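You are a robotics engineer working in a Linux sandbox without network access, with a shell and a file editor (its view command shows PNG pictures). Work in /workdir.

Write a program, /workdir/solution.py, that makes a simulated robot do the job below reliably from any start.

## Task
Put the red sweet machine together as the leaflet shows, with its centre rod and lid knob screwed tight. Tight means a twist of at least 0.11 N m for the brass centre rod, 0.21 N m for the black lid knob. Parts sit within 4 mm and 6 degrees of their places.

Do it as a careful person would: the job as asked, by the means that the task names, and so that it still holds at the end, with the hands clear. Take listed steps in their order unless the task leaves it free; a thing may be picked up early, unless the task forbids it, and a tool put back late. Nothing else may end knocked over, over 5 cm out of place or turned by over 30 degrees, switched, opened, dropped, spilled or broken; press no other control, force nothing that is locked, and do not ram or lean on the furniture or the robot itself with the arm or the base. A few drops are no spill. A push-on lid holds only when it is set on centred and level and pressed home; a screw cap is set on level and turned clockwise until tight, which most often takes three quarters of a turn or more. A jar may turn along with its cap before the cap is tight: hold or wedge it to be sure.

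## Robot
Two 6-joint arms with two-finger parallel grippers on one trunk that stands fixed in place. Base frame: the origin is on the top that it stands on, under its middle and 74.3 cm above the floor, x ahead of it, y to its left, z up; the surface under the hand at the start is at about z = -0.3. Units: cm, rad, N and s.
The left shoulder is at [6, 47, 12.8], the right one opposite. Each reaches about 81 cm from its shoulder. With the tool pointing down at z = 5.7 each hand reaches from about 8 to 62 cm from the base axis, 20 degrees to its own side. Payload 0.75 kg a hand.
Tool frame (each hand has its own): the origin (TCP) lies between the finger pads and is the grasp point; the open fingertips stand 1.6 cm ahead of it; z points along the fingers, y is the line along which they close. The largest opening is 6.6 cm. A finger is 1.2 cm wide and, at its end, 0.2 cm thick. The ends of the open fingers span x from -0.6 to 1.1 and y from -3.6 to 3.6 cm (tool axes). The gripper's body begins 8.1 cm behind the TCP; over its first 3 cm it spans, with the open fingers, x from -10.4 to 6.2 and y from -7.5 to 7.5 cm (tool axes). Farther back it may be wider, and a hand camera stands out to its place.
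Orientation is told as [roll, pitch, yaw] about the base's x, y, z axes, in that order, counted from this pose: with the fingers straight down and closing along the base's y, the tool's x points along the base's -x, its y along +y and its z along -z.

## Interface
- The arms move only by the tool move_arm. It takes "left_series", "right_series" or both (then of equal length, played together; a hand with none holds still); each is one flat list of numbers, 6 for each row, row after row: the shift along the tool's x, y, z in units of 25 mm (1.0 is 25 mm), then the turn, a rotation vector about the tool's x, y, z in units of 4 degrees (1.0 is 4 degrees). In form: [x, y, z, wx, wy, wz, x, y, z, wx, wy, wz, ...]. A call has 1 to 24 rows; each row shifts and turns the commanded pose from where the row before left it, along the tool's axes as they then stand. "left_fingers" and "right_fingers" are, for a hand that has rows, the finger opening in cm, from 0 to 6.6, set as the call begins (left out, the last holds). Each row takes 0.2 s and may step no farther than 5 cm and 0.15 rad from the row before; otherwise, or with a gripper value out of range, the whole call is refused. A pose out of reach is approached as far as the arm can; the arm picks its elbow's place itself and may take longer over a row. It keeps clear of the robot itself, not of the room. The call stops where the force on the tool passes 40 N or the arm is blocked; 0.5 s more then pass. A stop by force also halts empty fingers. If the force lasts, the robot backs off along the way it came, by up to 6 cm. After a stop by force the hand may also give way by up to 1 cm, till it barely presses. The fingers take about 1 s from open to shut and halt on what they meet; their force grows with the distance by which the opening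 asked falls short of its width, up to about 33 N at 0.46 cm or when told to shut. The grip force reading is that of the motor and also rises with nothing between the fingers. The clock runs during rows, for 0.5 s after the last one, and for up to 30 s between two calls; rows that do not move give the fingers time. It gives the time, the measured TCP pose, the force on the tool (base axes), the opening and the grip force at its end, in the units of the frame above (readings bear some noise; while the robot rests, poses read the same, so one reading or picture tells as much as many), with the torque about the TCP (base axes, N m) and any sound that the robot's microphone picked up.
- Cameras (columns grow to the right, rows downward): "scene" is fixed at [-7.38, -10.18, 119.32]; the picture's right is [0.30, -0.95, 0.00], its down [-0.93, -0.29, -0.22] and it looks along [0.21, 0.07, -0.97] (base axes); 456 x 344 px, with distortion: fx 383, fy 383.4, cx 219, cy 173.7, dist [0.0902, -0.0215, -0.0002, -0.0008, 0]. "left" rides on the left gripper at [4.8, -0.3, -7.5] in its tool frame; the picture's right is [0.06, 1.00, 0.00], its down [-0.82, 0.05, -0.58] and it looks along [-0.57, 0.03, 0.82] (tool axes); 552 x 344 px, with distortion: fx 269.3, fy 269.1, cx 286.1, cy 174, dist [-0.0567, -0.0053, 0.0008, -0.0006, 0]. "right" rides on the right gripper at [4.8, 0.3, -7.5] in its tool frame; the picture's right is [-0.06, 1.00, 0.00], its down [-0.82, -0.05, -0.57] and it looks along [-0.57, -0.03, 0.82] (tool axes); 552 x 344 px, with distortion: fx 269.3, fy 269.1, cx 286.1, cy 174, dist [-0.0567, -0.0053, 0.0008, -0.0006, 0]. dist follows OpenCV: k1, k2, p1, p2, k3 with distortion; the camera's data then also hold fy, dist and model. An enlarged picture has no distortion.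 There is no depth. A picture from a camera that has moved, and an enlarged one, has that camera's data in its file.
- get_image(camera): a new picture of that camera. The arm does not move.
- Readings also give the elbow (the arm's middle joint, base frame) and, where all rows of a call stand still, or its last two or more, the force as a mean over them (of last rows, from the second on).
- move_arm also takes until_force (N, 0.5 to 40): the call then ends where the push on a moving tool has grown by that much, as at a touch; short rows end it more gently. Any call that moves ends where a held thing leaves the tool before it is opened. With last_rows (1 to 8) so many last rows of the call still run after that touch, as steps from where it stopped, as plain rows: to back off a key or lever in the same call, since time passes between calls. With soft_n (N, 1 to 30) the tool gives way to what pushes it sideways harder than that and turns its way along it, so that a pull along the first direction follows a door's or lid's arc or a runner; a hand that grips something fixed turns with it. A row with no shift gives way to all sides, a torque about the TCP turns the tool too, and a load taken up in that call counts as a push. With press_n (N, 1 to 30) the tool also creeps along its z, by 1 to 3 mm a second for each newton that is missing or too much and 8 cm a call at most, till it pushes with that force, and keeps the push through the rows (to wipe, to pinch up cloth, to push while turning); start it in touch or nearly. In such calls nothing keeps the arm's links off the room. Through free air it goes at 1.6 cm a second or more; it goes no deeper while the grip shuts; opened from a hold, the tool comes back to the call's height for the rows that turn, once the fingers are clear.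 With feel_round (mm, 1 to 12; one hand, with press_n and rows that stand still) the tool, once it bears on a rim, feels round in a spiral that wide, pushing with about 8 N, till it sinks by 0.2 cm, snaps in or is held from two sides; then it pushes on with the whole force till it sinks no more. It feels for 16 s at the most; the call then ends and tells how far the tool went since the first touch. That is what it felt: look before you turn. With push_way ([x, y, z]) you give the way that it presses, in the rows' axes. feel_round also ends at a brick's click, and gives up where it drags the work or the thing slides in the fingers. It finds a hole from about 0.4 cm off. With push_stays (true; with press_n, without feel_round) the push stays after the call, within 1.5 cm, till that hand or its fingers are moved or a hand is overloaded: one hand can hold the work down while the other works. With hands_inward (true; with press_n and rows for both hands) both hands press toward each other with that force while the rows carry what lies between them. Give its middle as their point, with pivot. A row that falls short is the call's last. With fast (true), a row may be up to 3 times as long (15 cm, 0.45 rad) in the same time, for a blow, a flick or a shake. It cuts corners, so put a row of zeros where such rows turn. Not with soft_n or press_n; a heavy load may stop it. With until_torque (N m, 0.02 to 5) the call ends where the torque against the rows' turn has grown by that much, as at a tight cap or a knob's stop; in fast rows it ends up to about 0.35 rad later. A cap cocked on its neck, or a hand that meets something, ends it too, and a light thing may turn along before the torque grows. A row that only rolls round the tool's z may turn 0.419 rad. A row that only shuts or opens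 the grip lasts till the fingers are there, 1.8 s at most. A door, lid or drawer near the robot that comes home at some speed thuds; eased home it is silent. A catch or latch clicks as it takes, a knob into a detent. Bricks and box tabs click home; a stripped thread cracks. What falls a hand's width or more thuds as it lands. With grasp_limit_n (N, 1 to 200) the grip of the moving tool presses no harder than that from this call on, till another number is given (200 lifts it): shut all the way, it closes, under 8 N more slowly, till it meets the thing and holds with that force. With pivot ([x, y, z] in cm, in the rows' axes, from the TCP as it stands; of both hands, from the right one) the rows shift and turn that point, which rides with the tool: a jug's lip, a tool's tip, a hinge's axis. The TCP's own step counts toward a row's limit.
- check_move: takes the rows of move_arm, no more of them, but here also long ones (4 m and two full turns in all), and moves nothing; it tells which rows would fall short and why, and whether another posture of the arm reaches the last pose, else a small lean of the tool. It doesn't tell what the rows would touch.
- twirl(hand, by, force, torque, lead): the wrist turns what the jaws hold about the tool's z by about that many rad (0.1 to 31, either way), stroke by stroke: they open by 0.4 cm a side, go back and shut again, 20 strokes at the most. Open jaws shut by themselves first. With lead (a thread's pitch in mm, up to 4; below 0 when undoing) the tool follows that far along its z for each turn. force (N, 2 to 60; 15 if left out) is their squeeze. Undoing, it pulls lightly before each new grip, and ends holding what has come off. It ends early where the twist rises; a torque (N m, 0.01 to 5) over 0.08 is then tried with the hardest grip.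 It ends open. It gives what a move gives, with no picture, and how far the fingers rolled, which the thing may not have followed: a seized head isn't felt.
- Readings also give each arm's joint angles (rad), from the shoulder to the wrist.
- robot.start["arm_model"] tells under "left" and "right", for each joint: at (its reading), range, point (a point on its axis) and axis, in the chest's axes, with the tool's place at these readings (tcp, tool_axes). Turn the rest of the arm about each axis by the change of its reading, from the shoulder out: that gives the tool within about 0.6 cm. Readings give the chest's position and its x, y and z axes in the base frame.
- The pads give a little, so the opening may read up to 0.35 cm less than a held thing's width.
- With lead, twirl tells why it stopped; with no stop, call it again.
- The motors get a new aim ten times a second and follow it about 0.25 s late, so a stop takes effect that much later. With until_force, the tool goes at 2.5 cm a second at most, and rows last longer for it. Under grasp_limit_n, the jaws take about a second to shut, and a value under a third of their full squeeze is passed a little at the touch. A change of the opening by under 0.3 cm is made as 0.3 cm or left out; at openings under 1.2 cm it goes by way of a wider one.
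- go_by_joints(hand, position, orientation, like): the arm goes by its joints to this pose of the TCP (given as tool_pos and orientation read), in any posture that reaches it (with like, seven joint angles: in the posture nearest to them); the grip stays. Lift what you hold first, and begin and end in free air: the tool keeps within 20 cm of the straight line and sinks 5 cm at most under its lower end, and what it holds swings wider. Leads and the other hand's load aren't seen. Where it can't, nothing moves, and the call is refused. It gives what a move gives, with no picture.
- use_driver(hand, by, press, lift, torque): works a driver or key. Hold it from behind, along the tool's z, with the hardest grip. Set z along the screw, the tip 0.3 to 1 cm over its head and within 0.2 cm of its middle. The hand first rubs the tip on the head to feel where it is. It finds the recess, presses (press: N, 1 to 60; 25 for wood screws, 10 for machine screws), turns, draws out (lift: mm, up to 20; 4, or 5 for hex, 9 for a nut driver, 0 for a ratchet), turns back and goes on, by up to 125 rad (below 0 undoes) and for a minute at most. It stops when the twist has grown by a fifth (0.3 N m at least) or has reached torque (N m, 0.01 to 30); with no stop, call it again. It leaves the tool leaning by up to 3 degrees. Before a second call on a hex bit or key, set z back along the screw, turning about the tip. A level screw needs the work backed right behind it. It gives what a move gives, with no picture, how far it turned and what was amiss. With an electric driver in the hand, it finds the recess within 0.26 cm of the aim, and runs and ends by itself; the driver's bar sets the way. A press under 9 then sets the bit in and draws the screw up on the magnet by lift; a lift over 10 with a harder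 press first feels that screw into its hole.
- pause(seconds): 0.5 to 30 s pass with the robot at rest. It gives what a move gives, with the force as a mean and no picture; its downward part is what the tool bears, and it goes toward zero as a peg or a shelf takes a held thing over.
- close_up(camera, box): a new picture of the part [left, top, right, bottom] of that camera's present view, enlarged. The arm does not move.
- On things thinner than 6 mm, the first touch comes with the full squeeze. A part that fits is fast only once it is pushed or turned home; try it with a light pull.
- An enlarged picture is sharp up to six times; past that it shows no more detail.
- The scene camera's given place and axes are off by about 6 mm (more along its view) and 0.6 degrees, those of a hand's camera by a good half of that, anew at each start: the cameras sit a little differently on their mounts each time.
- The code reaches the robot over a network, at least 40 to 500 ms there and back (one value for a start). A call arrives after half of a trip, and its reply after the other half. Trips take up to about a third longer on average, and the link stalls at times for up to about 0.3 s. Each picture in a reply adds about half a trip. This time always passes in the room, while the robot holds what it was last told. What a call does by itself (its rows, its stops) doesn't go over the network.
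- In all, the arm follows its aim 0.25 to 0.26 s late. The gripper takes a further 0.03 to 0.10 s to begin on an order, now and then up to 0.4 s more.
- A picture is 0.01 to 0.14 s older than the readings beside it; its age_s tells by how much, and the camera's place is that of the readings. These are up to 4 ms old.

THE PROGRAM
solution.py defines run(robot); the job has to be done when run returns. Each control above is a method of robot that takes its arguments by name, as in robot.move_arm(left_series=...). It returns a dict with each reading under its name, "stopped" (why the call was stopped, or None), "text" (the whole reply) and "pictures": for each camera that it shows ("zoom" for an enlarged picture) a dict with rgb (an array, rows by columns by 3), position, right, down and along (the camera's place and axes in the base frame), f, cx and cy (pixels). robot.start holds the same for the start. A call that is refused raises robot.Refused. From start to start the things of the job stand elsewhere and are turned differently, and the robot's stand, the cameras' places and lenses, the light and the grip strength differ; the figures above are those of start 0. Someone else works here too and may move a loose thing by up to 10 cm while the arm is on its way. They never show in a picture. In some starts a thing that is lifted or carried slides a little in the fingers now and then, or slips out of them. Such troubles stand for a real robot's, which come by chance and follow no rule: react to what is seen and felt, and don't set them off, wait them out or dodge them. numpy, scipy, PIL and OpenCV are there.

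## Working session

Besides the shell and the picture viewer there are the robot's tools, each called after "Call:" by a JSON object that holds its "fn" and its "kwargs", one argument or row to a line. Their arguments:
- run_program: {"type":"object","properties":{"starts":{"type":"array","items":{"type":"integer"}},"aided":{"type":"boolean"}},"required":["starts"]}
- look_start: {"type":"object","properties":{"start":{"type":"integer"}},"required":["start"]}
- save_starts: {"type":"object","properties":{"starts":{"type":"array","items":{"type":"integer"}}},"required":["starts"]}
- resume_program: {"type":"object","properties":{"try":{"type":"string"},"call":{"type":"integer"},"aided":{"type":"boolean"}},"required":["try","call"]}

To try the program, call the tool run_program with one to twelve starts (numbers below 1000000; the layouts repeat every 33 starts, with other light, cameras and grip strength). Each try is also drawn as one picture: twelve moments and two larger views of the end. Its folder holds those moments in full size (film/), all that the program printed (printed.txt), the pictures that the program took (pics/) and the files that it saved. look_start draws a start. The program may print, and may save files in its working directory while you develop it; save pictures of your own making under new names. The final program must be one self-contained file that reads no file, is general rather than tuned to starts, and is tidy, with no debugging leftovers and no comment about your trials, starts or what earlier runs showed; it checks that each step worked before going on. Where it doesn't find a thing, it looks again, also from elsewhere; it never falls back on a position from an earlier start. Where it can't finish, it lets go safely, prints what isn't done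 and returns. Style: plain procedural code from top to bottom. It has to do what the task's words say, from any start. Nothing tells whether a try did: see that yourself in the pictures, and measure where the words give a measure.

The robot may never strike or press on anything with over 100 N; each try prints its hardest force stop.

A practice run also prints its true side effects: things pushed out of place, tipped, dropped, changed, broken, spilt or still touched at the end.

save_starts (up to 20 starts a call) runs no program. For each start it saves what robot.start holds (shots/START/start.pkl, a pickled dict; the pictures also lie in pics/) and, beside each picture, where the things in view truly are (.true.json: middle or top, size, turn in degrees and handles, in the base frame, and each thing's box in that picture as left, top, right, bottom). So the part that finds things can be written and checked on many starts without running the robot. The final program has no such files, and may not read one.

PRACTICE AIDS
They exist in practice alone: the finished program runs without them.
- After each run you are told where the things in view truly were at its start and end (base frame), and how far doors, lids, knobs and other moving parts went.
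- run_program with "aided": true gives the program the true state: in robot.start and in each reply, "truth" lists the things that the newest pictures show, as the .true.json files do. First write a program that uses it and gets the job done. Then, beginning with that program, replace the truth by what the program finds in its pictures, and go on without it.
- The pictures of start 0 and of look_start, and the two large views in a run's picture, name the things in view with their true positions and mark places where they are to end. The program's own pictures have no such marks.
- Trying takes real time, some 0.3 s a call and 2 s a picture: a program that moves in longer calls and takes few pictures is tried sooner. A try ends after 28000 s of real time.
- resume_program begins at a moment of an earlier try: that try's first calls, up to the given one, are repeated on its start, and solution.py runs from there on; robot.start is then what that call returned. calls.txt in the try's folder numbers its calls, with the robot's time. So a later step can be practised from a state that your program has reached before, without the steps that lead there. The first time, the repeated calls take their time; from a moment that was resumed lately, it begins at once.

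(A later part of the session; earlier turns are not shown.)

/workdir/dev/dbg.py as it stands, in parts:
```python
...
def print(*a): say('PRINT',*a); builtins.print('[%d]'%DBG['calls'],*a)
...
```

```bash
cd /workdir/dev && cat s5_calib.py s6_find.py s7_job.py
```

```text
# ---------------------------------------------------------------- calibrating the arms and cameras on the body

SIGHTINGS = []  # hand, joint readings, the deck's pose in the camera, the weight of that pose, and the deck's stand
STANDS = []  # x, y and yaw of each place at which the body has stood
NOMINAL = np.r_[np.zeros(14), 0.5, np.zeros(3)]
PLAY = np.array([0.018, 0.004, 0.014, 0.04, 0.04, 0.04] + [0.35] * 3 + [0.005] * 3 + [0.2, 0.2, 0.6] + [0.006] * 3)


def wake(robot):
    start = robot.start
    for hand in HANDS:
        ARM[hand] = dict(held=None, anchored=False, way=np.zeros(6), trim=np.zeros(6), drag=np.ones(6),
                         lens=lens_of(start["pictures"][hand]))
    take_readings(start)
    for hand, arm in ARM.items():
        arm["command"] = arm["q"]
        arm["mount"] = inv(SHOULDER[hand] @ chain(arm["q"])[0]) @ camera_pose(start["pictures"][hand])
        set_calibration(hand, NOMINAL)
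    SCENE.update(lens=lens_of(start["pictures"]["scene"]), pose=shift(z=NOMINAL[14]) @ camera_pose(start["pictures"]["scene"]))
    THING["room"] = dict(kind="room", pose=np.eye(4))


def upright(x, y, yaw, z=0.0):
    return shift(x, y, z) @ turn(z=yaw)


def landmark():
    """The part by which the machine is made out, and the height of its flat top."""
    return ("lid", 1.2) if THING.get("lid", {}).get("fitted") else ("body", DECK)


def fit_machine(view, slack, swing):
    """The landmark's pose as one view shows it, sought within slack and swing of where it should be. None if unclear."""
    name, top = landmark()
    T = pose_of(name)
    if slack:
        poses = [T @ shift(z=z) @ turn(z=yaw) for yaw, z, _ in lattice(swing, 0.05 * (slack > 2), 0, 0.05) * (1, 20, 0)]
        T = match(name, poses, lattice(slack, slack, 0, 0.35), [view], 0.5)[1]
        T = refine(name, T, [view], [1] * 3 + [0.05] * 3, T @ shift(z=top), 0.7)["pose"]
    fit = refine(name, T, [view], [0.5] * 3 + [0.02] * 3 if slack else (0.2, 0.2, 0.1, 0.003, 0.003, 0.01), T @ shift(z=top), 0.33)
    return fit if fit["share"] > 0.6 and fit["count"] > 40 else None


def note_sighting(hand, view, fit):
    covariance = np.linalg.inv(fit["information"] + 1e-3 * np.eye(6)) + np.diag([0.03] * 3 + [0.0017] * 3) ** 2
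    weight = np.linalg.cholesky(np.linalg.inv(covariance)).T
    SIGHTINGS.append((hand, ARM[hand]["q"], inv(view["pose"]) @ fit["pose"] @ shift(z=DECK), weight, len(STANDS) - 1))


def solve_calibration():
    """Fit both arms' errors and the body's place to all sightings. Returns how far each sighting is off, in sigmas."""
    def misses(values):
        stands = values[36:].reshape(-1, 3)
        rows = []
        for hand, errors in zip(HANDS, values[:36].reshape(2, 18)):
            set_calibration(hand, NOMINAL + PLAY * errors)
        for hand, q, seen, weight, stand in SIGHTINGS:
            off = inv(tool(hand, q) @ ARM[hand]["eye"] @ seen) @ upright(*stands[stand], DECK)
            rows.append(weight @ np.r_[off[:3, 3], off[2, 1], off[0, 2], off[1, 0]])
        return np.array(rows)

    def costs(values):
        rows = misses(values)
        return np.r_[(rows / (1 + (rows ** 2).sum(1, keepdims=True) / 25) ** 0.3).ravel(), values[:36],
                     0.01 * (values[36:] - guess[36:])]

    guess = np.concatenate([(ARM[hand]["calibration"] - NOMINAL) / PLAY for hand in HANDS] + STANDS)
    values = least_squares(costs, guess, x_scale="jac", max_nfev=25, ftol=1e-5).x
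    STANDS[:] = values[36:].reshape(-1, 3)
    move_body(upright(*STANDS[-1]))
    return np.sqrt((misses(values) ** 2).mean(1))


def move_body(T):
    """Put the body at T, with all that has been fitted to it."""
    change = T @ inv(THING["body"]["pose"])
    for name, thing in THING.items():
        if name == "body" or thing.get("fitted"):
            thing["pose"] = change @ thing["pose"]


def deck_points():
    name, top = landmark()
    return apply(pose_of(name), lattice(6, 6, 0, 3) + (0, 0, top + 0.1))


def machine_view(robot, hand, name, follow_it=True):
    """An enlarged picture of a part, its camera placed by what that camera sees of the machine. None if that is unclear.

    Where the machine is seen to have been pushed aside, its pose follows.
    """
    mark, top = landmark()
    wide = photograph(robot, hand, points_of(mark), 1.5)
    fit = fit_machine(wide, 0, 0)
    if follow_it and (not fit or fit["share"] < 0.8):
        fit = max(fit, fit_machine(wide, 2, 0.35), key=lambda fit: fit["share"] if fit else 0)
    if not fit:
        return None
    seen = fit["pose"] @ shift(z=top)
    distance, angle = apart(seen, pose_of(mark) @ shift(z=top))
    if follow_it and (distance > 0.3 or angle > 0.02):
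        old = pose_of(mark)
        move_body(upright(*seen[:2, 3], yaw_of(seen)) @ inv(upright(*old[:2, 3], yaw_of(old))) @ pose_of("body"))
    view = wide if name == mark else photograph(robot, hand, points_of(name), 2)
    return dict(view, pose=pose_of(mark) @ inv(fit["pose"]) @ view["pose"])


def calibrate(robot, hand, wanted=8):
    """Look at the body from postures that differ as much as can be, and fit the arm's errors to what is seen."""
    points, tried, good = deck_points(), [], 0
    postures = np.array([q for q, way in viewpoints(hand, points.mean(0), (20, 42), 2500) if unit(way)[2] > 0.55])
    merit = -np.linalg.norm((postures - ARM[hand]["q"]) * (0, 1, 1, 1, 1, 0.3), axis=1)
    while good < wanted and len(tried) < 2 * wanted + 4 and np.isfinite(merit).any():
        q = postures[merit.argmax()]
        merit[merit.argmax()] = -np.inf
        if clearance(hand, q) < 6 or tool(hand, q)[2, 3] < 19 or in_sight(sight(hand, q), points, ("body",)).mean() < 0.9:
            continue
        travel(robot, hand, q)
        slack = (3.5, 3.5, 2, 1.5, 0.7)[min(good, 4)]
        view = photograph(robot, hand, deck_points(), 1.5 + slack)
        fit = fit_machine(view, slack, 0.03 * slack)
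        if fit:
            note_sighting(hand, view, fit)
            good = sum(off < 3 for off, sighting in zip(solve_calibration(), SIGHTINGS) if sighting[0] == hand)
        tried.append(q)
        novelty = np.min([np.linalg.norm((postures - old) * (2, 1.5, 1.5, 1, 1, 0.5), axis=1) for old in tried], axis=0)
        merit = np.where(np.isfinite(merit), novelty, merit)
    if good < wanted - 3:
        raise Trouble(f"the {hand} camera can't make out the body")


# ---------------------------------------------------------------- finding things on the table

TABLE = lattice(30, 54, 0, 3) + (26, -4, 1)


def survey(robot, spots, count):
    """Pictures from high above, count from each hand, that show these spots from several sides."""
    views, need = [], np.ones(len(spots))

    def shown(view):
        way = view["pose"][:3, 3] - spots
        return in_sight(view, spots) * np.clip((70 - np.linalg.norm(way, axis=1)) / 30, 0, 1) * (unit(way)[:, 2] > 0.5)

    def gain(option):
        eye = option[1]["pose"][:3, 3]
        return option[2] @ need * min([1] + [np.linalg.norm(eye - view["pose"][:3, 3]) / 18 for view in views])

    for hand in HANDS:
        postures = [q for spot in DICE.choice(spots, 40) for q, way in viewpoints(hand, spot, (32, 48), 60)
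                    if unit(way)[2] > 0.6 and tool(hand, q)[2, 3] > 22 and clearance(hand, q) > 5]
        options = [(q, view, shown(view)) for q in postures for view in [sight(hand, q)]]
        for _ in range(count if options else 0):
            travel(robot, hand, max(options, key=gain)[0])
            views.append(photograph(robot, hand, spots, 2))
            need *= 1 - 0.65 * shown(views[-1])
        park(robot, hand)
    return views


# ---------------------------------------------------------------- measuring parts closely

def fit_resting(name, views, slack):
    lean = 0.04 if kind_of(name) in ("post", "pane", "coin plate") else 0.004
    T = match(name, [pose_of(name)], lattice(slack, slack, 0, 0.15), views, 0.25)[1]
    return refine(name, T, views, (0.5, 0.5, 0.1, lean, lean, 0.1), span=0.3)


def fit_held(name, views):
    """Fit a held part where it should be and where it may have slid to. The second has to fit clearly better."""
    T, pads = pose_of(name), tool(holder(name)) @ shift(z=1)
    swung = [pads @ turn(y=angle) @ inv(pads) @ T for angle in np.linspace(-0.3, 0.3, 25)]
    slid = match(name, swung, lattice(1.2, 0.2, 1.2, 0.2) @ pads[:3, :3].T, views, 0.25)[1]
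    first, second = (refine(name, start, views, (0.2, 0.15, 0.2, 0.02, 0.04, 0.02), pads, 0.25) for start in (T, slid))
    return second if second["share"] > first["share"] + 0.06 and second["count"] > first["count"] else first


def look_again(robot, hand, name, earlier):
    """Fit a part's pose to earlier views and a new one. The new one counts most: it shares the errors of the hand."""
    view = photograph(robot, hand, points_of(name), 1.2 if earlier else 1.8)
    views = earlier + [view]
    fit = fit_held(name, views) if holder(name) else fit_resting(name, views, 0.3 if earlier else 1.0)
    fit = refine(name, fit["pose"], [view], (0.15, 0.15, 0.05, 0.004, 0.004, 0.01), span=0.25)
    if fit["share"] < 0.5 and not holder(name):
        THING[name]["lost"] = True
        raise Trouble(f"the {name} isn't where it was")
    set_pose(name, fit["pose"])
    return views


def views_around(robot, hand, name, count, known=()):
    """Pictures of a part at the machine, from sides that differ from each other and from the known ones."""
    points = np.vstack([points_of(name)[::len(SKIN[kind_of(name)]) // 30 + 1], deck_points()])
    views, sides = [], list(known)

    def preference(way):
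        return 2 * abs(unit(way)[2] - 0.65) + np.linalg.norm(way) / 30 + sum(2.5 * max(0, unit(way) @ side - 0.4) for side in sides)

    for _ in range(count):
        go_and_see(robot, hand, points, (20, 38), preference, (name, "body"))
        views.append(machine_view(robot, hand, name))
        sides.append(unit(sight(hand)["pose"][:3, 3] - points.mean(0)))
    if not any(views):
        THING["body"]["lost"] = True
        raise Trouble("the machine isn't where it was")
    return [view for view in views if view]


def measure_hold(robot, hand):
    """Measure the held part against the machine, so that the hand's own errors drop out."""
    arm = ARM[hand]
    name = arm["held"]
    views = views_around(robot, OTHER[hand], name, 2)
    travel(robot, OTHER[hand], PARKED)
    own = machine_view(robot, hand, name, follow_it=False)
    fit = fit_held(name, views + [own] * bool(own))
    if fit["share"] < 0.4:
        raise Trouble(f"the {name} can't be made out in the fingers")
    set_pose(name, fit["pose"])
    distance, angle = apart(inv(arm["grip"]), arm["grasp"]["pose"])
    if distance > 0.6 or angle > 0.09:
        arm["grasp"] = dict(arm["grasp"], pose=inv(arm["grip"]), away=back_off(kind_of(name), inv(arm["grip"])))
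        raise Trouble(f"the {name} has slid in the fingers")


# ---------------------------------------------------------------- taking and leaving parts

def grips(hand, grasp):
    return max(grasp["width"] - 0.45, 0.1) < ARM[hand]["width"] < grasp["width"] + 0.35


def release(robot, hand):
    arm = ARM[hand]
    set_pose(arm["held"], pose_of(arm["held"]))
    arm["held"] = None
    set_fingers(robot, hand, arm["grasp"]["width"] + 0.8, 5)
    glide(robot, hand, tool(hand) @ shift(z=1.2 - arm["grasp"]["away"]), pace=0.7)


def pick(robot, hand, name, grasp):
    """Take a part from where it rests, or from the other hand."""
    arm, giver = ARM[hand], holder(name)
    before = pick_poses(kind_of(name), pose_of(name), grasp)[2]
    last_side = unit((before @ arm["eye"])[:3, 3] - points_of(name).mean(0))
    go_and_see(robot, hand, points_of(name), (16, 26), lambda way: abs(unit(way) @ last_side - 0.6), (name,))
    views = look_again(robot, hand, name, [])
    set_fingers(robot, hand, max(grasp["opening"], 4.5), 1)
    travel(robot, hand, joints(hand, pick_poses(kind_of(name), pose_of(name), grasp)[2]))
    look_again(robot, hand, name, views)
    set_fingers(robot, hand, grasp["opening"], 1)
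    at, _, before, lifted = pick_poses(kind_of(name), pose_of(name), grasp)
    glide(robot, hand, at @ shift(z=-0.5), pace=0.7)
    glide(robot, hand, at, pace=0.2)
    settle(robot, hand, at)
    set_fingers(robot, hand, 0, 6)
    if not grips(hand, grasp):
        set_fingers(robot, hand, grasp["opening"], 5)
        glide(robot, hand, before, pace=0.7)
        raise Trouble(f"the fingers missed the {name}")
    off = inv(tool(hand)) @ at
    if giver:
        release(robot, giver)
    arm.update(held=name, grasp=grasp, grip=shift(off[0, 3], 0, off[2, 3]) @ turn(y=rotvec(off)[1]) @ inv(grasp["pose"]))
    if giver:
        park(robot, giver)
    else:
        glide(robot, hand, lifted, pace=0.5)


def lower(robot, hand, aim, floor, step, steer_above=np.inf):
    """Lower the held part till it is floor above the aim, or till it bears on something. Returns its height above the aim.

    While it is higher than steer_above, it is kept over the aim.
    """
    def offset():
        return pose_of(ARM[hand]["held"])[:3, 3] - aim[:3, 3]

    stall, free_forces = 0, []
    while offset()[2] > floor and stall < 1.3:
        before = offset()
        drop = min(step, before[2] - floor + 0.15)
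        force = nudge(robot, hand, np.r_[-0.6 * before[:2] * (before[2] > steer_above), -drop])[hand + "_wrist_force"][2]
        sinks = before[2] - offset()[2] > 0.4 * drop
        stall = 0 if sinks else stall + drop
        if force - np.median(free_forces or [4]) > (14 if stall < 0.3 else 6):
            break
        free_forces += [force] * int(sinks)
    return offset()[2]


def set_down(robot, hand, spot):
    arm = ARM[hand]
    name = arm["held"]
    travel(robot, hand, joints(hand, shift(z=3) @ spot @ inv(arm["grip"])))
    glide(robot, hand, shift(z=1.2) @ spot @ inv(arm["grip"]), pace=0.4)
    lower(robot, hand, spot, -0.5, 0.2, 0.2)
    nudge(robot, hand, (0, 0, 0.4))
    release(robot, hand)
    set_pose(name, spot)
    park(robot, hand)


# ---------------------------------------------------------------- fitting parts to the machine

PECKS = [(0, 0), (0, 0), (0, 0.12), (0, -0.12), (0.12, 0), (-0.12, 0)]


def insert(robot, hand, goal):
    """Lower the held part into its seat. Where it meets the rim, lift it and try again a little to one side."""
    arm = ARM[hand]
    kind = kind_of(arm["held"])
    _, entry, _, short = SEAT[kind]
    for peck in PECKS:
        aim = pose_of("body") @ goal @ shift(*peck)
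        clear = aim @ shift(y=-0.3 * (kind == "coin plate"))  # the plate has to pass the edge of the deck
        hover = shift(z=hover_height(kind)) @ clear @ inv(arm["grip"])
        glide(robot, hand, hover, shift(z=-0.3) @ hover, pace=0.3)
        if (lower(robot, hand, clear, entry + 0.85, 0.3, entry) < entry + 0.9
                and lower(robot, hand, aim, entry - 0.8, 0.2, entry) < max(entry - 0.55, 0.3)
                and (entry < 1 or (lower(robot, hand, aim, short + 0.8, 0.6) < short + 1
                                   and lower(robot, hand, aim, short or -0.5, 0.25) < short + 0.4))):
            nudge(robot, hand, (0, 0, 0.4 * (short == 0)))
            return
    glide(robot, hand, hover, pace=0.4)
    raise Trouble(f"the {arm['held']} doesn't go into its seat")


def inspect(robot, hand, name, goal):
    """Check from two sides that a part sits in its place."""
    views = views_around(robot, hand, name, 2)
    place = THING["body"]["pose"] @ goal
    fit = refine(name, place, views, (0.2, 0.2, 0.3, 0.02, 0.02, 0.05), place, 0.3)
    distance, angle = apart(fit["pose"], place)
    if fit["share"] < 0.4 or distance > 0.35:
        THING[name]["lost"] = True
        raise Trouble(f"the {name} isn't in its place")
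    THING[name].update(pose=fit["pose"], fitted=True)


def advance(robot, kind, place):
    """Bring a part of this kind one grasp nearer to the place. Returns whether it is there."""
    names = [name for name, thing in THING.items() if thing["kind"] == kind and not thing.get("fitted")]
    names = [name for name in names if holder(name)] or names
    direct, name = min(((plan_direct(name, place), name) for name in names), key=lambda pair: cost_of(pair[0]))
    plan = direct and direct[1:]
    while not plan and names:
        name = names.pop()
        plan = plan_two_grasps(name, place)
    if not plan:
        raise Trouble(f"no grasp brings a {kind} to its place")
    hand, grasp = plan[:2]
    park(robot, OTHER[hand])
    if not holder(name):
        pick(robot, hand, name, grasp)
    if direct:
        goal = best_goal(name, place, hand, grasp)[1]
        travel(robot, hand, joints(hand, place_poses(kind, goal, grasp)[0]))
        measure_hold(robot, hand)
        insert(robot, hand, goal)
        release(robot, hand)
        inspect(robot, hand, name, goal)
    elif kind in HANDED_OVER:
        travel(robot, hand, joints(hand, plan[2] @ grasp["pose"]))
        pick(robot, plan[3], name, plan[4])
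    else:
        set_down(robot, hand, plan[2])
    return bool(direct)
```

```bash
cd /workdir/dev && cat s8_screw.py s9_main.py aided.py dbg.py build.py truth.py
```

```text
# ---------------------------------------------------------------- screwing

PITCH, THREAD_TURN = 0.125, 24.5
TWIST = {"rod": 0.16, "knob": 0.28}


def stroke_angles(hand, name, grasp):
    """The widest clockwise sweep about the part's axis that the hand can make with this grasp."""
    sweeps, before = [[]], None
    for angle in np.arange(0, -4 * np.pi, -0.1):
        T = THING[name]["pose"] @ turn(z=angle) @ grasp["pose"]
        q = joints(hand, T)
        fine = strain(hand, [T, shift(z=0.5) @ T]) < 0.8 and squeeze(hand, [shift(z=-0.2) @ T], grasp["opening"], name, 0) < np.inf
        if not fine or before is None or np.abs(q - before).max() > 0.5:
            sweeps.append([])
        if fine:
            sweeps[-1].append(angle)
        before = q
    return np.array(max(sweeps, key=len))


def plan_strokes(name):
    """The hand, the grasp, the sweep and the angle at which to come in and go out."""
    best, least = None, np.inf
    for grasp in sorted({g["tilt"]: g for g in GRASPS[kind_of(name)]}.values(), key=lambda g: abs(g["tilt"])):
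        for hand in HANDS if abs(grasp["tilt"]) / 20 < least - 0.5 else ():
            angles = stroke_angles(hand, name, grasp)
            doors = [(abs(angle - angles.mean()), angle) for angle in angles
                     if reach(hand, THING[name]["pose"] @ turn(z=angle) @ grasp["pose"] @ shift(z=-grasp["away"])) is not None]
            cost = abs(grasp["tilt"]) / 20 + 30 / max(len(angles), 1)
            if doors and len(angles) > 6 and cost < least:
                best, least = (hand, grasp, angles, min(doors)[1]), cost
    if best is None:
        raise Trouble(f"no hand can turn the {name}")
    return best


def screw_tight(robot, name):
    hand, grasp, angles, door = plan_strokes(name)
    thing = THING[name]

    def at(angle, press=0.0):
        return thing["pose"] @ shift(z=-press) @ turn(z=angle) @ grasp["pose"]

    def sweep(start, end, pace, press=0.0):
        return [joints(hand, at(angle, press)) for angle in np.linspace(start, end, int(abs(end - start) / pace) + 2)]

    park(robot, OTHER[hand])
    set_fingers(robot, hand, grasp["opening"], 1)
    travel(robot, hand, joints(hand, at(door) @ shift(z=-grasp["away"])))
    glide(robot, hand, at(door), pace=0.7)
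    angle, turned, stops = door, 0, 0
    while stops < 2 and turned < 2 * THREAD_TURN:
        follow(robot, hand, sweep(angle, angles[0], 0.12))
        machine_view(robot, hand, landmark()[0])
        settle(robot, hand, at(angles[0]))
        set_fingers(robot, hand, 0, 4)
        reply = follow(robot, hand, sweep(angles[0], angles[-1], 0.1, 0.25), learn=False, until_torque=TWIST[thing["kind"]])
        angle = min(angles, key=lambda a: apart(at(a), tool(hand))[1])
        stroke = angles[0] - angle
        stops = 0 if not reply["stopped"] else 1 if stroke > 0.8 else stops + 1
        set_fingers(robot, hand, grasp["opening"], 3)
        thing["pose"] = thing["pose"] @ shift(z=-PITCH * np.clip(THREAD_TURN - turned, 0, stroke) / (2 * np.pi))
        turned += stroke
    follow(robot, hand, sweep(angle, door, 0.12))
    glide(robot, hand, at(door) @ shift(z=-grasp["away"]), pace=0.7)
    if stops < 2:
        raise Trouble(f"the {name} doesn't get tight")
    return True


# ---------------------------------------------------------------- the job

def get_clear(robot, hand):
    """Draw the hand out of a tight spot: upward with a part, backward without."""
    arm, T = ARM[hand], tool(hand)
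    for distance in range(14):
        pose = shift(z=distance) @ T if arm["held"] else T @ shift(z=-distance)
        q = joints(hand, pose)
        if q is None:
            break
        if clearance(hand, q) > 0.8:
            glide(robot, hand, pose, pace=0.5)
            break
    park(robot, hand)


def persist(robot, step, *details):
    """Repeat a step till it is done. After a mishap, get the hands clear and look for what has gone astray."""
    mishap = None
    for _ in range(10):
        try:
            if mishap:
                for hand in HANDS:
                    get_clear(robot, hand)
                find_lost_things(robot)
                mishap = None
            if step(robot, *details):
                return
        except Trouble as trouble:
            print("Trying again:", trouble)
            mishap = trouble
    raise mishap or Trouble("a part gets no nearer to its place")


def let_go(robot):
    for hand, arm in ARM.items():
        try:
            get_clear(robot, hand)
            name = arm["held"]
            if name:
                best = cheapest([(strain(hand, pick_poses(kind_of(name), spot, arm["grasp"])), spot) for spot in free_spots(name)],
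                                lambda spot: pick_room(name, spot, hand, arm["grasp"]))
                if best:
                    set_down(robot, hand, best[1])
        except Trouble as trouble:
            print(f"The {hand} hand isn't clear:", trouble)


def run(robot):
    wake(robot)
    to_do = list(SEAT)
    try:
        get_bearings(robot)
        while to_do:
            kind = to_do[0]
            for place in sorted(places(kind), key=lambda place: -min(map(cost_of, ways_to_place(kind, place)), default=0)):
                persist(robot, advance, kind, place)
            if kind in TWIST:
                persist(robot, screw_tight, kind)
            to_do.pop(0)
        print("The sweet machine is assembled.")
    except Trouble as trouble:
        print(f"Stopped because {trouble}. Not done: {', '.join(to_do)}.")
    let_go(robot)
def from_truth(names):
    P={k:[pose_of('body')@inv(DBG['B'])@T for T in v] for k,v in true_poses(DBG['seen'].values(),0).items()}
    for n in names:
        k=kind_of(n); THING[n].update(pose=None)
        for T in P.get(k,[]):
            if all(t['pose'] is None or t['kind']!=k or apart(t['pose'],T)[0]>2.5 for t in THING.values()): THING[n].update(pose=T,lost=False); break
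        else: say('no truth for',n)
def get_bearings(robot):
    th=robot.start['truth']; THING['body']=dict(kind='body',pose=true_poses(th,th[0]['foot_top_z'][0])['body'][0])
    THING['leaflet']=dict(kind='leaflet',pose=upright(57,0,-np.pi/2))
    B=THING['body']['pose']; STANDS.append(np.array([B[0,3],B[1,3],yaw_of(B)]))
    for h in HANDS: park(robot,h)
    views=[photograph(robot,'scene')]+[photograph(robot,'scene',lattice(15,18,6,3)+(x,y,6),1) for x in(11,41) for y in(-40,-4,32)]+[photograph(robot,'scene',points_of('body'),3)]
    for h in HANDS: calibrate(robot,h); park(robot,h)
    say('calib',solve_calibration())
    views+=survey(robot,TABLE,5); dump('survey','all',views)
    for k in SHAPE:
        for i in range(4 if k in('post','pane') else k not in('body','room')): THING[k+(' %d'%(i+1))*(k in('post','pane'))]=dict(kind=k,pose=None)
    from_truth([n for n in THING if THING[n]['pose'] is None]); checkpoint('surveyed')
def find_lost_things(robot):
    for n in [n for n,t in THING.items() if t.get('lost')]:
        if n=='body': raise Exception('body lost')
        p=points_of(n).mean(0)*(1,1,0); THING[n]['pose']=None; DBG['seen']={}
        dump('survey',n,survey(robot,lattice(15,15,0,3)+p+(0,0,1),2)); from_truth([n])
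        key=[s for s,v in KINDS.items() if v==kind_of(n)][0]; ts=[t for t in DBG['seen'].values() if key in t['name']]; say('LOST',n,p,ts)
        if THING[n]['pose'] is None or pose_of(n)[2,3]>2 or any(t['tilt']>50 for t in ts): raise Exception('cannot stub')

# ======== dev only
import pickle,base64,time,traceback,builtins,os
np.set_printoptions(suppress=True,linewidth=200)
DBG=dict(calls=0,n=0,truth=[],save=True,seen={},t0=time.time(),fits=[])
LOG=open('log.txt','w')
class Spy:
    def __init__(s,r): s.r=r; s.start=r.start; s.Refused=r.Refused; s.note(r.start)
    def note(s,rep):
        if rep.get('truth') and rep.get('pictures'):
            DBG['truth']=rep['truth']
            for t in rep['truth']:
                DBG['seen'][t['name'],tuple(np.round(np.array(t['centre'])/2)) if ('corner' in t['name'] or 'window' in t['name']) else 0]=t
                if 'body' in t['name']: DBG['B']=true_poses([t],0)['body'][0]
    def __getattr__(s,k):
        def f(**a):
            DBG['calls']+=1; rep=getattr(s.r,k)(**a); DBG['last']=rep; s.note(rep)
            if rep.get('stopped') and 'until_torque' not in a: say('STOP',rep['stopped'])
            for l in rep['text'].splitlines():
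                if 'sound' in l.lower() or 'heard' in l.lower(): say('SOUND',l)
            return rep
        return f
def say(*a): builtins.print('[%d]'%DBG['calls'],*[np.round(x,2) if isinstance(x,(np.ndarray,float,tuple)) else x for x in a],flush=True,file=LOG)
def print(*a): say('PRINT',*a); builtins.print('[%d]'%DBG['calls'],*a)
def six(T): return '(%.2f %.2f %.2f|%.1f %.1f %.1f)'%(*T[:3,3],*np.degrees(rotvec(T)))
def checkpoint(label):
    pickle.dump((ARM,THING,SCENE,SIGHTINGS,STANDS,DBG['calls']),open('state_%d.pkl'%DBG['calls'],'wb')); say('CHECKPOINT',label,'t=%d real=%d'%(DBG['last'].get('time',0),time.time()-DBG['t0']))
def restore():
    a,t,s,si,st,c=pickle.loads(base64.b64decode(STATE)); ARM.update(a); THING.update(t); SCENE.update(s); SIGHTINGS[:]=si; STANDS[:]=st; DBG['calls']=c
def overlay(view,items,label,k=2):
    im=cv2.resize(np.clip(view['tone']*1.05,0,255).astype(np.uint8)[...,::-1],None,fx=k,fy=k,interpolation=cv2.INTER_CUBIC).copy()
    for name,T,col in items:
        for p in visible_edges(view,name,T)[1]: cv2.circle(im,tuple(int(v) for v in ((p+.5)*k-.5)*8),10,col,-1,cv2.LINE_AA,3)
    DBG['n']+=1; cv2.imwrite('o%04d_%03d_%s.jpg'%(DBG['calls'],DBG['n'],label.replace(' ','')),im)
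def slim(views): return [dict({k:v for k,v in w.items() if isinstance(k,str) and k!='tone'}) for w in views]
def dump(label,name,views):
    pickle.dump((name,slim(views),ARM,THING,SCENE,list(DBG['seen'].values()) if label=='survey' else DBG['truth'],DBG.get('B')),open('d%04d_%s.pkl'%(DBG['calls'],label),'wb'))
def true_now(name):
    """true pose of the thing of this kind nearest to the belief, in my world via the body"""
    Ts=[pose_of('body')@inv(DBG['B'])@T for T in true_poses(DBG['truth'],0).get(kind_of(name),[])] if 'B' in DBG else []
    return min(Ts,key=lambda T:apart(T,pose_of(name))[0],default=None)
def versus(name):
    if 'B' not in DBG: return ''
    k=kind_of(name); key=[s for s,v in KINDS.items() if v==k][0]
    mine=apply(inv(pose_of('body'))@pose_of(name),(0,-1.31,2.75) if k=='coin plate' else middle_of(k))
    c=[(apply(inv(DBG['B']),t['centre']),t) for t in DBG['truth'] if key in t['name']]
    if not c: return 'no truth'
    p,t=min(c,key=lambda c:np.linalg.norm(c[0]-mine))
    return 'TRUE %s yaw %d tilt %s  err %s'%(p.round(2),(t['yaw']-np.degrees(yaw_of(DBG['B']))+180)%360-180,t['tilt'],(mine-p).round(2))
def wrap(fn):
    old=globals()[fn.__name__[1:]]; globals()[fn.__name__[1:]]=lambda *a,**k: fn(old,*a,**k)
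@wrap
def _make_view(old,camera,picture): return dict(old(camera,picture),rgb=cv2.imencode('.jpg',picture['rgb'],[1,97,cv2.IMWRITE_JPEG_SAMPLING_FACTOR,cv2.IMWRITE_JPEG_SAMPLING_FACTOR_444])[1])
@wrap
def _refine(old,name,T,views,spread,about=None,span=0.4):
    f=old(name,T,views,spread,about,span); DBG['fit']=(name,T,f,views); DBG['fits'].append('%s:%.2f/%d'%(name[:2],f['share'],f['count'])); return f
def fits(): s=' '.join(DBG['fits'][-9:]); DBG['fits']=[]; return s
def show(name,before,views,label):
    for v in views: overlay(v,[(name,before,(0,0,255)),(name,pose_of(name),(0,255,0))],label+name)
@wrap
def _fit_held(old,name,views): dump('held',name,views); return old(name,views)
@wrap
def _fit_resting(old,name,views,slack): dump('rest',name,views); return old(name,views,slack)
def measured(label,name,call):
    T=pose_of(name); fits(); M=frame(middle_of(kind_of(name)))
    try: return call()
    finally:
        say(label,name,fits(),six(inv(T@M)@pose_of(name)@M),versus(name))
        if DBG['fit'][0]==name: show(name,T,DBG['fit'][3],label)
@wrap
def _look_again(old,robot,hand,name,earlier): return measured('look',name,lambda:old(robot,hand,name,earlier))
@wrap
def _measure_hold(old,robot,hand): return measured('hold',ARM[hand]['held'],lambda:old(robot,hand))
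@wrap
def _inspect(old,robot,hand,name,goal):
    try: return measured('inspect',name,lambda:old(robot,hand,name,goal))
    finally: say('  off goal',six(inv(pose_of('body')@goal)@DBG['fit'][2]['pose'])); dump('insp',name,DBG['fit'][3])
@wrap
def _pick(old,robot,hand,name,grasp): say('PICK',name,hand,'tilt',grasp['tilt'],apply(grasp['pose'],(0,0,1))); return old(robot,hand,name,grasp)
@wrap
def _grips(old,hand,grasp): say('  width',ARM[hand]['width']); return old(hand,grasp)
@wrap
def _settle(old,robot,hand,T,*a):
    old(robot,hand,T,*a)
    if not DBG.get('screwing'): say('  settled',six(inv(T)@tool(hand)))
@wrap
def _nudge(old,robot,hand,step):
    r=old(robot,hand,step)
    if 'aim' in DBG: o=apply(inv(DBG['aim']),pose_of(ARM[hand]['held'])[:3,3]); DBG['low'].append('(%d %d %.2f|%.0f)'%(o[0]*100,o[1]*100,o[2],r[hand+'_wrist_force'][2]))
    return r
@wrap
def _lower(old,robot,hand,aim,*a,**k):
    DBG.update(aim=aim,low=[])
    try: return old(robot,hand,aim,*a,**k)
    finally: del DBG['aim']; say('  low',''.join(DBG['low']))
@wrap
def _move_body(old,T):
    if DBG.get('ready'): say('BODY MOVED',six(inv(pose_of('body'))@T))
    old(T)
@wrap
def _follow(old,robot,hand,path,learn=True,**o):
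    q=ARM[hand]['q']; r=old(robot,hand,path,learn,**o)
    if 'until_torque' in o: say('  stroke %.2f'%(ARM[hand]['q'][5]-q[5]),str(r['stopped'])[:70],r[hand+'_wrist_torque'],r[hand+'_wrist_force'],ARM[hand]['width'],[(t['centre'],t['yaw']) for t in DBG['truth'] if DBG['screwing'] in t['name'] or 'body' in t['name']])
    return r
MOT=open('motion.txt','w')
@wrap
def _play(old,robot,hand,commands,**o):
    a=ARM[hand]; q0=a['q']; r=old(robot,hand,commands,**o)
    builtins.print(DBG['calls'],HANDS.index(hand),int('aim' in DBG),int(bool(a['held'])),*np.round(np.r_[a['command'],a['q'],q0,a['way'],r[hand+'_wrist_force'],r[hand+'_wrist_torque']],4),file=MOT,flush=True); return r
@wrap
def _plan_strokes(old,name): p=old(name); DBG['screwing']=name; say('SCREW',name,p[0],p[1]['tilt'],len(p[2])); return p
@wrap
def _persist(old,robot,*a): DBG.update(ready=True,screwing=None); old(robot,*a); checkpoint(a[1])
@wrap
def _run(old,robot):
    try: old(Spy(robot))
    except Exception: builtins.print('\n'.join(l for l in traceback.format_exc().splitlines() if '^^' not in l and 'lambda' not in l)[-500:])
"""build.py [test.py [state.pkl]] -> ../solution.py"""
import sys,base64,os,glob
d=os.path.dirname(os.path.abspath(__file__))
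src=''.join(open(f).read() for f in sorted(glob.glob(d+'/s[0-9]_*.py'))).rstrip()+'\n'
if len(sys.argv)>1:
    src+=open(d+'/truth.py').read()+open(d+'/dbg.py').read()
    src+='STATE=%r\n'%(base64.b64encode(open(sys.argv[2],'rb').read()) if len(sys.argv)>2 else None)+open(d+'/'+sys.argv[1]).read()
open(d+'/../solution.py','w').write(src); compile(src,'solution.py','exec')
KINDS={'body':'body','coin':'coin plate','wheel':'wheel','stirrer':'stirrer','rod':'rod','corner post':'post','window':'pane','red lid':'lid','knob':'knob','post rack':'post rack','pane rack':'pane rack','leaflet':'leaflet'}
def true_poses(things,z0):
    out={}
    for t in things:
        k=[v for s,v in KINDS.items() if s in t['name']][0]; c=np.array(t['centre'])-[0,0,z0]
        T=frame(c)@turn(z=np.radians(t['yaw']))
        if k=='coin plate': T=T@turn(x=np.radians(t['tilt']))@shift(y=1.31)
        if k=='body': T=T@shift(y=1.7)
        out.setdefault(k,[]).append(T@shift(z=-t['size'][2]/2))
    return out
def load_truth(things,z0):
    THING['room']=dict(kind='room',pose=np.eye(4))
    for k,Ts in true_poses(things,z0).items():
        for i,T in enumerate(Ts): THING[k+(' %d'%(i+1) if k in('post','pane') else '')]=dict(kind=k,pose=T)
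```

```bash
cd /workdir/dev && cat mock.py mont.py; ls ../runs | tail -12; du -sh ../runs; df -h /workdir | tail -1; head -c 5000 ../runs/030_start7/log.txt
```

```text
"""mock.py starts... : control flow + planning on a perfect kinematic robot, no vision"""
import json,time,sys,glob,pickle,traceback
for f in sorted(glob.glob('s[0-9]_*.py'))+['truth.py']: exec(compile(open(f).read(),f,'exec'))
M={}
def take_readings(r,old=take_readings): return old(r) if 'time' in r else r
def anchor(robot,hand): ARM[hand]['anchored']=True
def sag(q): return np.zeros(6)
def friction(q): return np.zeros(6)
def play(robot,hand,commands,**o):
    a=ARM[hand]; M['calls']+=(len(commands)+23)//24; M['rows']+=len(commands)
    for c in commands:
        d,an=apart(chain(a['command'])[0],chain(c)[0]); a['command']=c
        if d>4.6 or an>.145: print('  BIG ROW',round(d,1),round(an,3),traceback.extract_stack()[-3].name)
    if 'until_torque' in o: M['turn']+=len(commands)*.1
    a['q']=commands[-1]
    if hand+'_fingers' in o: a['width']=o[hand+'_fingers'] or M['w']
    if 'until_torque' in o and M['turn']>24.5: a['q']=a['command']=commands[1]; return dict(stopped='torque')
    return dict(stopped=None)
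def photograph(robot,camera,points=None,margin=1): M['pics']+=1; return sight(camera)
def match(name,poses,shifts,views,pitch): return 1,pose_of(name)
def refine(name,T,views,spread,about=None,span=.4):
    n=sum(len(visible_edges(v,name,T)[0]) for v in views)
    if n<20 and traceback.extract_stack()[-2].name!='fit_machine': print('  FEW',name,n,traceback.extract_stack()[-2].name)
    return dict(pose=T,share=1,count=n,information=np.eye(6))
def pick(robot,hand,name,grasp,old=pick): M.update(w=grasp['width'],turn=0); return old(robot,hand,name,grasp)
def lower(robot,hand,aim,floor,*a,old=lower,**k): return old(robot,hand,aim,max(floor,.15)-.5*(floor<0),*a,**k)
def find_lost_things(robot): pass
def get_bearings(robot):
    for h in HANDS: c=NOMINAL.copy(); c[14]=-z0; set_calibration(h,c)
    load_truth(th,z0); THING.setdefault('leaflet',dict(kind='leaflet',pose=upright(66,0,-np.pi/2)))
    for k in SEAT:
        for i in range(4 if k in('post','pane') else 1):
            n=k+(' %d'%(i+1))*(k in('post','pane'))
            if n not in THING: THING[n]=dict(kind=k,pose=None); THING[n]['pose']=frame(free_spots(n)[0][:3,3])
    for h in HANDS: park(robot,h)
    survey(robot,TABLE,5)
for s in map(int,sys.argv[1:]):
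    th=max((json.load(open('../shots/%d/pics/000_%s.true.json'%(s,c)))['things'] for c in ('scene','left','right')),key=len)
    z0=th[0]['foot_top_z'][0]; THING.clear(); t0=time.time(); M.update(calls=0,rows=0,pics=0)
    class R: start=pickle.load(open('../shots/%d/start.pkl'%s,'rb'))
    print('start',s); run(R); print('  ',M['calls'],'calls',M['rows'],'rows',M['pics'],'pics %.0fs'%(time.time()-t0),flush=True)
import sys,cv2,glob,numpy as np,os
def mont(ims,cols,out='/workdir/pics/m.png',w=None,gain=1.0,labels=None):
    w=w or ims[0].shape[1]; h=int(w*ims[0].shape[0]/ims[0].shape[1]); o=[]
    for k,i in enumerate(ims):
        s=min(w/i.shape[1],h/i.shape[0]); j=cv2.resize(i,(int(i.shape[1]*s),int(i.shape[0]*s)),interpolation=cv2.INTER_AREA if s<1 else cv2.INTER_CUBIC)
        c=np.zeros((h,w,3),np.uint8); c[:j.shape[0],:j.shape[1]]=j
        if gain!=1: c=(255*(c/255.)**(1/gain)).astype(np.uint8)
        if labels: cv2.putText(c,str(labels[k]),(3,14),0,0.5,(0,255,255),1)
        o.append(c)
    while len(o)%cols: o.append(np.zeros((h,w,3),np.uint8))
    cv2.imwrite(out,np.vstack([np.hstack(o[i:i+cols]) for i in range(0,len(o),cols)]))
if __name__=='__main__':
    os.path.exists('/workdir/pics/m.png') and os.remove('/workdir/pics/m.png')
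    cols,w=int(sys.argv[1]),int(sys.argv[2]); fs=sys.argv[3:]
    mont([cv2.imread(f) for f in fs],cols,w=w,gain=1.4,labels=[os.path.basename(f)[:-4] for f in fs])
027_start23
027_start7
028_start23
028_start7
029_start23
029_start7
030_start12
030_start23
030_start7
031_start12
031_start23
031_start7
686M	../runs
/dev/vda        252G  2.6G   79G   4% /
[52] calib [0.87 0.82 0.46 1.   0.66 0.55 0.61 1.03 1.41 0.6  0.81 0.64 0.99 0.33 0.81 0.86]
[75] CHECKPOINT surveyed t=160 real=115
[75] PICK coin plate right tilt 45 [0.  0.  4.7]
[77] look coin plate co:0.79/81 co:0.78/80 (-0.40 -0.06 -0.05|0.5 0.2 -0.9) TRUE [-0.69 11.85  1.45] yaw 3 tilt 40  err [-0.4  -0.03 -0.08]
[80] look coin plate co:0.72/134 co:0.93/78 (0.25 0.10 0.20|-1.2 -0.1 0.6) TRUE [-0.69 11.85  1.45] yaw 3 tilt 40  err [-0.15 -0.08  0.13]
[87]   settled (-0.04 -0.11 0.00|-0.3 -0.5 0.1)
[88]   width 5.89
[100] hold coin plate bo:0.88/188 bo:0.92/240 bo:0.93/14 co:0.82/90 co:0.82/90 (0.05 0.07 -0.10|1.0 0.2 -0.6) TRUE [-0.05 -8.31 14.35] yaw 0 tilt 2  err [ 0.1  -0.02  0.15]
[106]   low (3 7 6.10|0)(-12 19 5.88|2)(-3 11 5.59|2)(-1 6 5.31|2)(-3 9 5.06|2)
[112]   low (-3 -19 4.91|2)(0 -25 4.68|2)(3 -22 4.51|1)(0 -19 4.47|4)(-1 -15 4.45|6)(-3 -15 4.46|10)
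[118]   low (-12 10 6.33|2)(-6 2 5.97|1)(0 0 5.74|1)(5 -4 5.35|1)(-2 -1 5.22|2)
[124]   low (1 -30 4.86|0)(6 -17 4.62|-0)(5 -15 4.49|-0)(1 -11 4.47|2)(0 -7 4.46|6)(-3 -5 4.44|8)
[130]   low (-8 10 6.32|1)(-7 9 6.02|1)(-3 6 5.81|2)(-1 1 5.55|2)(5 -6 5.19|2)
[135]   low (11 -33 4.82|-2)(10 -32 4.50|-2)(3 -27 4.47|1)(-14 -19 4.44|2)(-16 -14 4.43|5)
[142]   low (-9 14 6.42|2)(1 2 6.01|2)(5 -7 5.74|2)(0 -7 5.60|1)(-7 0 5.45|3)(-1 -7 5.00|1)
[147]   low (1 -35 4.77|1)(5 -30 4.48|1)(2 -25 4.45|0)(2 -23 4.45|5)(2 -24 4.45|9)
[154]   low (-10 2 6.15|1)(0 -4 5.84|1)(-2 1 5.69|-1)(-1 3 5.62|3)(1 -3 5.26|1)(-5 1 5.17|2)
[159]   low (-3 -26 4.95|2)(2 -23 4.74|1)(3 -20 4.46|2)(3 -19 4.45|4)(3 -16 4.44|8)
[166]   low (-9 2 6.54|2)(-13 3 6.29|2)(0 -5 5.94|1)(4 -7 5.65|1)(-1 -2 5.37|3)(0 -5 5.10|2)
[172]   low (0 -33 4.93|2)(8 -18 4.53|-0)(8 -15 4.47|1)(3 -13 4.45|4)(2 -12 4.45|5)(0 -7 4.44|8)
[173] PRINT Trying again: the coin plate doesn't go into its seat
[188] hold coin plate bo:0.93/246 bo:0.88/199 bo:1.00/9 co:0.84/113 co:0.84/113 (-0.04 -0.03 -0.03|0.5 -0.4 -0.1) TRUE [ 0.06 -8.21 14.75] yaw -1 tilt 2  err [-0.02 -0.05  0.13]
[196]   low (7 4 6.73|3)(2 7 6.45|2)(2 3 6.08|2)(3 4 5.81|1)(-2 8 5.56|1)(-2 6 5.28|0)(-3 5 5.09|2)
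[201]   low (2 -24 4.78|3)(3 -23 4.49|2)(1 -22 4.48|4)(2 -22 4.47|5)(2 -18 4.46|9)
[208]   low (-5 -5 6.25|1)(-9 -1 6.14|2)(-1 -8 5.76|2)(3 -10 5.56|3)(-2 -9 5.43|2)(-3 -1 5.04|2)
[214]   low (9 -16 4.86|2)(2 -11 4.65|2)(-2 -7 4.47|2)(-2 -7 4.47|5)(-4 -3 4.42|7)(-7 -1 4.41|10)
[221]   low (1 -10 6.11|-1)(-2 -5 6.03|0)(-1 -6 5.81|1)(-5 -3 5.65|0)(-11 0 5.46|2)(4 -4 5.08|1)
[229]   low (6 -23 4.87|1)(11 -9 4.63|0)(10 -6 4.43|0)(5 -8 4.24|-0)(-3 -8 4.07|1)(-6 -8 3.87|2)(-7 -7 3.83|4)(-8 -7 3.59|3)
[231]   low (-6 -8 3.15|4)(-5 -9 2.57|5)
[234]   low (-5 -10 2.14|3)(-7 -11 1.90|3)(-7 -9 1.77|4)
[243] inspect coin plate bo:0.86/202 bo:0.85/218 co:0.88/88 (0.12 -0.03 -1.73|1.3 0.2 -0.9) TRUE [-0.05 -8.41  7.75] yaw -1 tilt 1  err [0.1  0.01 0.09]
[243]   off goal (0.06 0.06 0.07|1.4 0.1 -0.6)
[243] CHECKPOINT coin plate t=0 real=363
[243] PICK wheel right tilt 8 [0.  0.  1.8]
[245] look wheel wh:0.66/138 wh:0.66/138 (0.07 0.03 0.28|-0.5 0.3 0.4) TRUE [-15.09   6.5    1.15] yaw -3 tilt 0  err [0.08 0.03 0.28]
[248] look wheel wh:0.59/242 wh:0.71/141 (-0.06 -0.04 -0.00|0.2 0.1 0.2) TRUE [-15.09   6.5    1.15] yaw -3 tilt 0  err [ 0.01 -0.01  0.28]
[256]   settled (0.05 -0.01 0.11|0.0 0.5 0.5)
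[257]   width 2.29
[269] hold wheel bo:0.96/185 bo:0.93/243 bo:1.00/87 wh:0.60/274 wh:0.60/274 (-0.03 0.05 0.03|0.3 -0.3 0.5) TRUE [-0.19  0.31 16.25] yaw 0 tilt 1  err [ 0.06 -0.    0.27]
[272]   low (-1 -10 5.86|4)(-5 -7 5.77|4)
[280]   low (1 -9 5.53|2)(0 -7 5.30|3)(1 0 5.13|3)(-1 0 5.04|4)(0 0 4.81|3)(-1 0 4.54|3)(7 -5 4.22|4)(4 -4 4.18|3)
[286]   low (5 -6 3.59|4)(-2 1 2.99|5)(0 0 2.37|3)(4 -3 1.77|2)(-4 0 1.24|3)(1 -6 0.53|4)
[289]   low (-1 -4 0.25|4)(-6 0 0.26|8)(-7 -1 0.21|12)
[299] inspect wheel bo:0.86/196 bo:0.84/182 wh:0.57/170 (-0.01 0.04 -0.03|-0.1 0.1 0.1) TRUE [-0.11  0.01  9.85] yaw 0 tilt 0  err [0.03 0.02 0.23]
[299]   off goal (-0.09 0.02 0.18|-0.3 0.6 -0.0)
[299] CHECKPOINT wheel t=0 real=453
[301] PICK stirrer left tilt 16 [0.   0.   0.96]
[303] look stirrer st:0.65/111 st:0.69/119 (0.02 -0.10 0.26|0.2 -0.1 0.1) TRUE [-14.1   19.77   0.65] yaw -74 tilt 0  err [-0.09 -0.04  0.26]
[306] look stirrer st:0.66/228 st:0.76/133 (0.06 -0.09 0.07|-0.0 0.1 -0.1) TRUE [-14.1   19.77   0.65] yaw -74 tilt 0  err [-0.16 -0.13  0.32]
[309]   settled (0.02 0.02 0.05|0.1 0.1 -0.1)
[310]   width 2.29
[323] hold stirrer bo:0.97/222 bo:0.93/222 bo:0.91/105 st:0.66/222 st:0.64/218 (-0.04 0.05 -0.05|-0.4 -0.4 0.5) TRUE [-0.02 -0.2  15.65] yaw -90 tilt 0  err [-0.04 -0.02  0.12]
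[326]   low (-7 0 3.49|2)(-5 -1 2.97|4)
[332]   low (-7 0 2.86|4)(-7 4 2.78|3)(-5 -2 2.49|4)(-6 1 2.47|4)(-6 -4 2.04|3)(-2 -12 1.79|4)
[334]   low (-5 -9 1.17|3)(-5 -3 0.68|4)
[342]   low (-5 -4 0.57|1)(-1 -6 0.26|2)(-5 -4 0.14|3)(-7 -1 0.15|3)(-7 -1 0.16|6)(-7 -1 0.16|6)(-7 -1 0.16|8)(-7 0 0.17|8)
[352] inspect stirrer bo:0.86/183 bo:0.86/187 st:0.66/203 (0.01 0.03 -0.06|-0.7 -
```

View /workdir/start0/pics/000_scene.png

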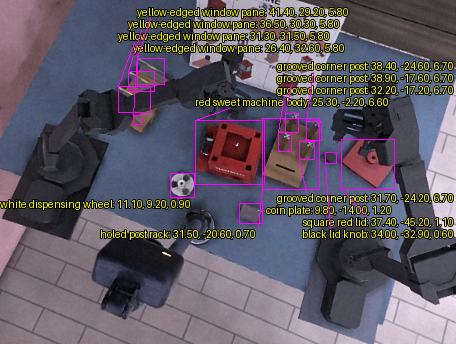

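```bash
cd /workdir/dev && python3 - <<'E'
import json
seen=set()
for s in (7,23,1,2):
  for t in json.load(open('../shots/%d/pics/000_scene.true.json'%s))['things']:
    if t['name'] not in seen: seen.add(t['name']); print({k:v for k,v in t.items() if k not in('box',)})
E
grep -h -E "look|hold|inspect" ../runs/030_start7/log.txt ../runs/030_start23/log.txt | awk '{print $2,$3,$NF}' | tr -d ']' | sort | awk '{k=$1" "$2; s[k]+=$3; n[k]++} END{for(k in s) print k, s[k]/n[k], n[k]}' | sort -k2 | column -c 200
```

```text
{'name': 'red sweet machine body', 'centre': [23.4, -8.4, 6.6], 'size': [15.6, 19.0, 13.7], 'yaw': -87.0, 'tilt': 0, 'foot_top_z': [-0.3, 13.4]}
{'name': 'grooved corner post', 'centre': [36.9, -29.7, 6.7], 'size': [1.6, 1.6, 12.8], 'yaw': -92.0, 'tilt': 0, 'foot_top_z': [0.3, 13.1]}
{'name': 'yellow-edged window pane', 'centre': [17.3, 22.7, 5.8], 'size': [9.5, 0.3, 10.9], 'yaw': -104.0, 'tilt': 2, 'foot_top_z': [0.3, 11.2]}
{'name': 'coin plate', 'centre': [36.9, -7.0, 1.2], 'size': [5.9, 3.2, 5.5], 'yaw': -84.0, 'tilt': 40, 'foot_top_z': [-1.9, 4.3]}
{'name': 'white dispensing wheel', 'centre': [30.8, 7.1, 0.9], 'size': [7.5, 7.5, 2.4], 'yaw': -90.0, 'tilt': 0, 'foot_top_z': [-0.3, 2.1]}
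{'name': 'blue stirrer', 'centre': [44.1, 6.8, 0.4], 'size': [6.8, 6.8, 1.4], 'yaw': -161.0, 'tilt': 0, 'foot_top_z': [-0.3, 1.1]}
{'name': 'square red lid', 'centre': [24.5, -49.9, 1.1], 'size': [13.2, 13.2, 2.8], 'yaw': 76.0, 'tilt': 0, 'foot_top_z': [-0.3, 2.5]}
{'name': 'brass centre rod', 'centre': [32.2, -23.2, 5.7], 'size': [2.2, 2.2, 12.0], 'yaw': -60.0, 'tilt': 0, 'foot_top_z': [-0.3, 11.7]}
{'name': 'black lid knob', 'centre': [3.6, -16.7, 0.6], 'size': [3.2, 3.2, 1.8], 'yaw': -143.0, 'tilt': 0, 'foot_top_z': [-0.3, 1.5]}
{'name': 'holed post rack', 'centre': [36.3, -33.2, 0.7], 'size': [12.0, 20.0, 2.0], 'yaw': -92.0, 'tilt': 0, 'foot_top_z': [-0.3, 1.7]}bash: column: command not found
```

```bash
cd /workdir/runs/030_start7 && ls | grep -E "wheel|stirrer|lid" | tr '\n' ' '
```

```text
o0245_009_lookwheel.jpg o0248_010_lookwheel.jpg o0269_011_holdwheel.jpg o0269_012_holdwheel.jpg o0269_013_holdwheel.jpg o0299_014_inspectwheel.jpg o0299_015_inspectwheel.jpg o0303_016_lookstirrer.jpg o0306_017_lookstirrer.jpg o0323_018_holdstirrer.jpg o0323_019_holdstirrer.jpg o0323_020_holdstirrer.jpg o0352_021_inspectstirrer.jpg o0352_022_inspectstirrer.jpg o1082_087_looklid.jpg o1085_088_looklid.jpg o1101_089_holdlid.jpg o1101_090_holdlid.jpg o1130_091_inspectlid.jpg o1130_092_inspectlid.jpg 
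```

```bash
cd /workdir/runs/030_start7 && python3 ../../dev/mont.py 3 620 o0245_009* o0248_010* o0303_016* o0306_017* o1082_087* o1130_091*
```

```text
(no output)
```

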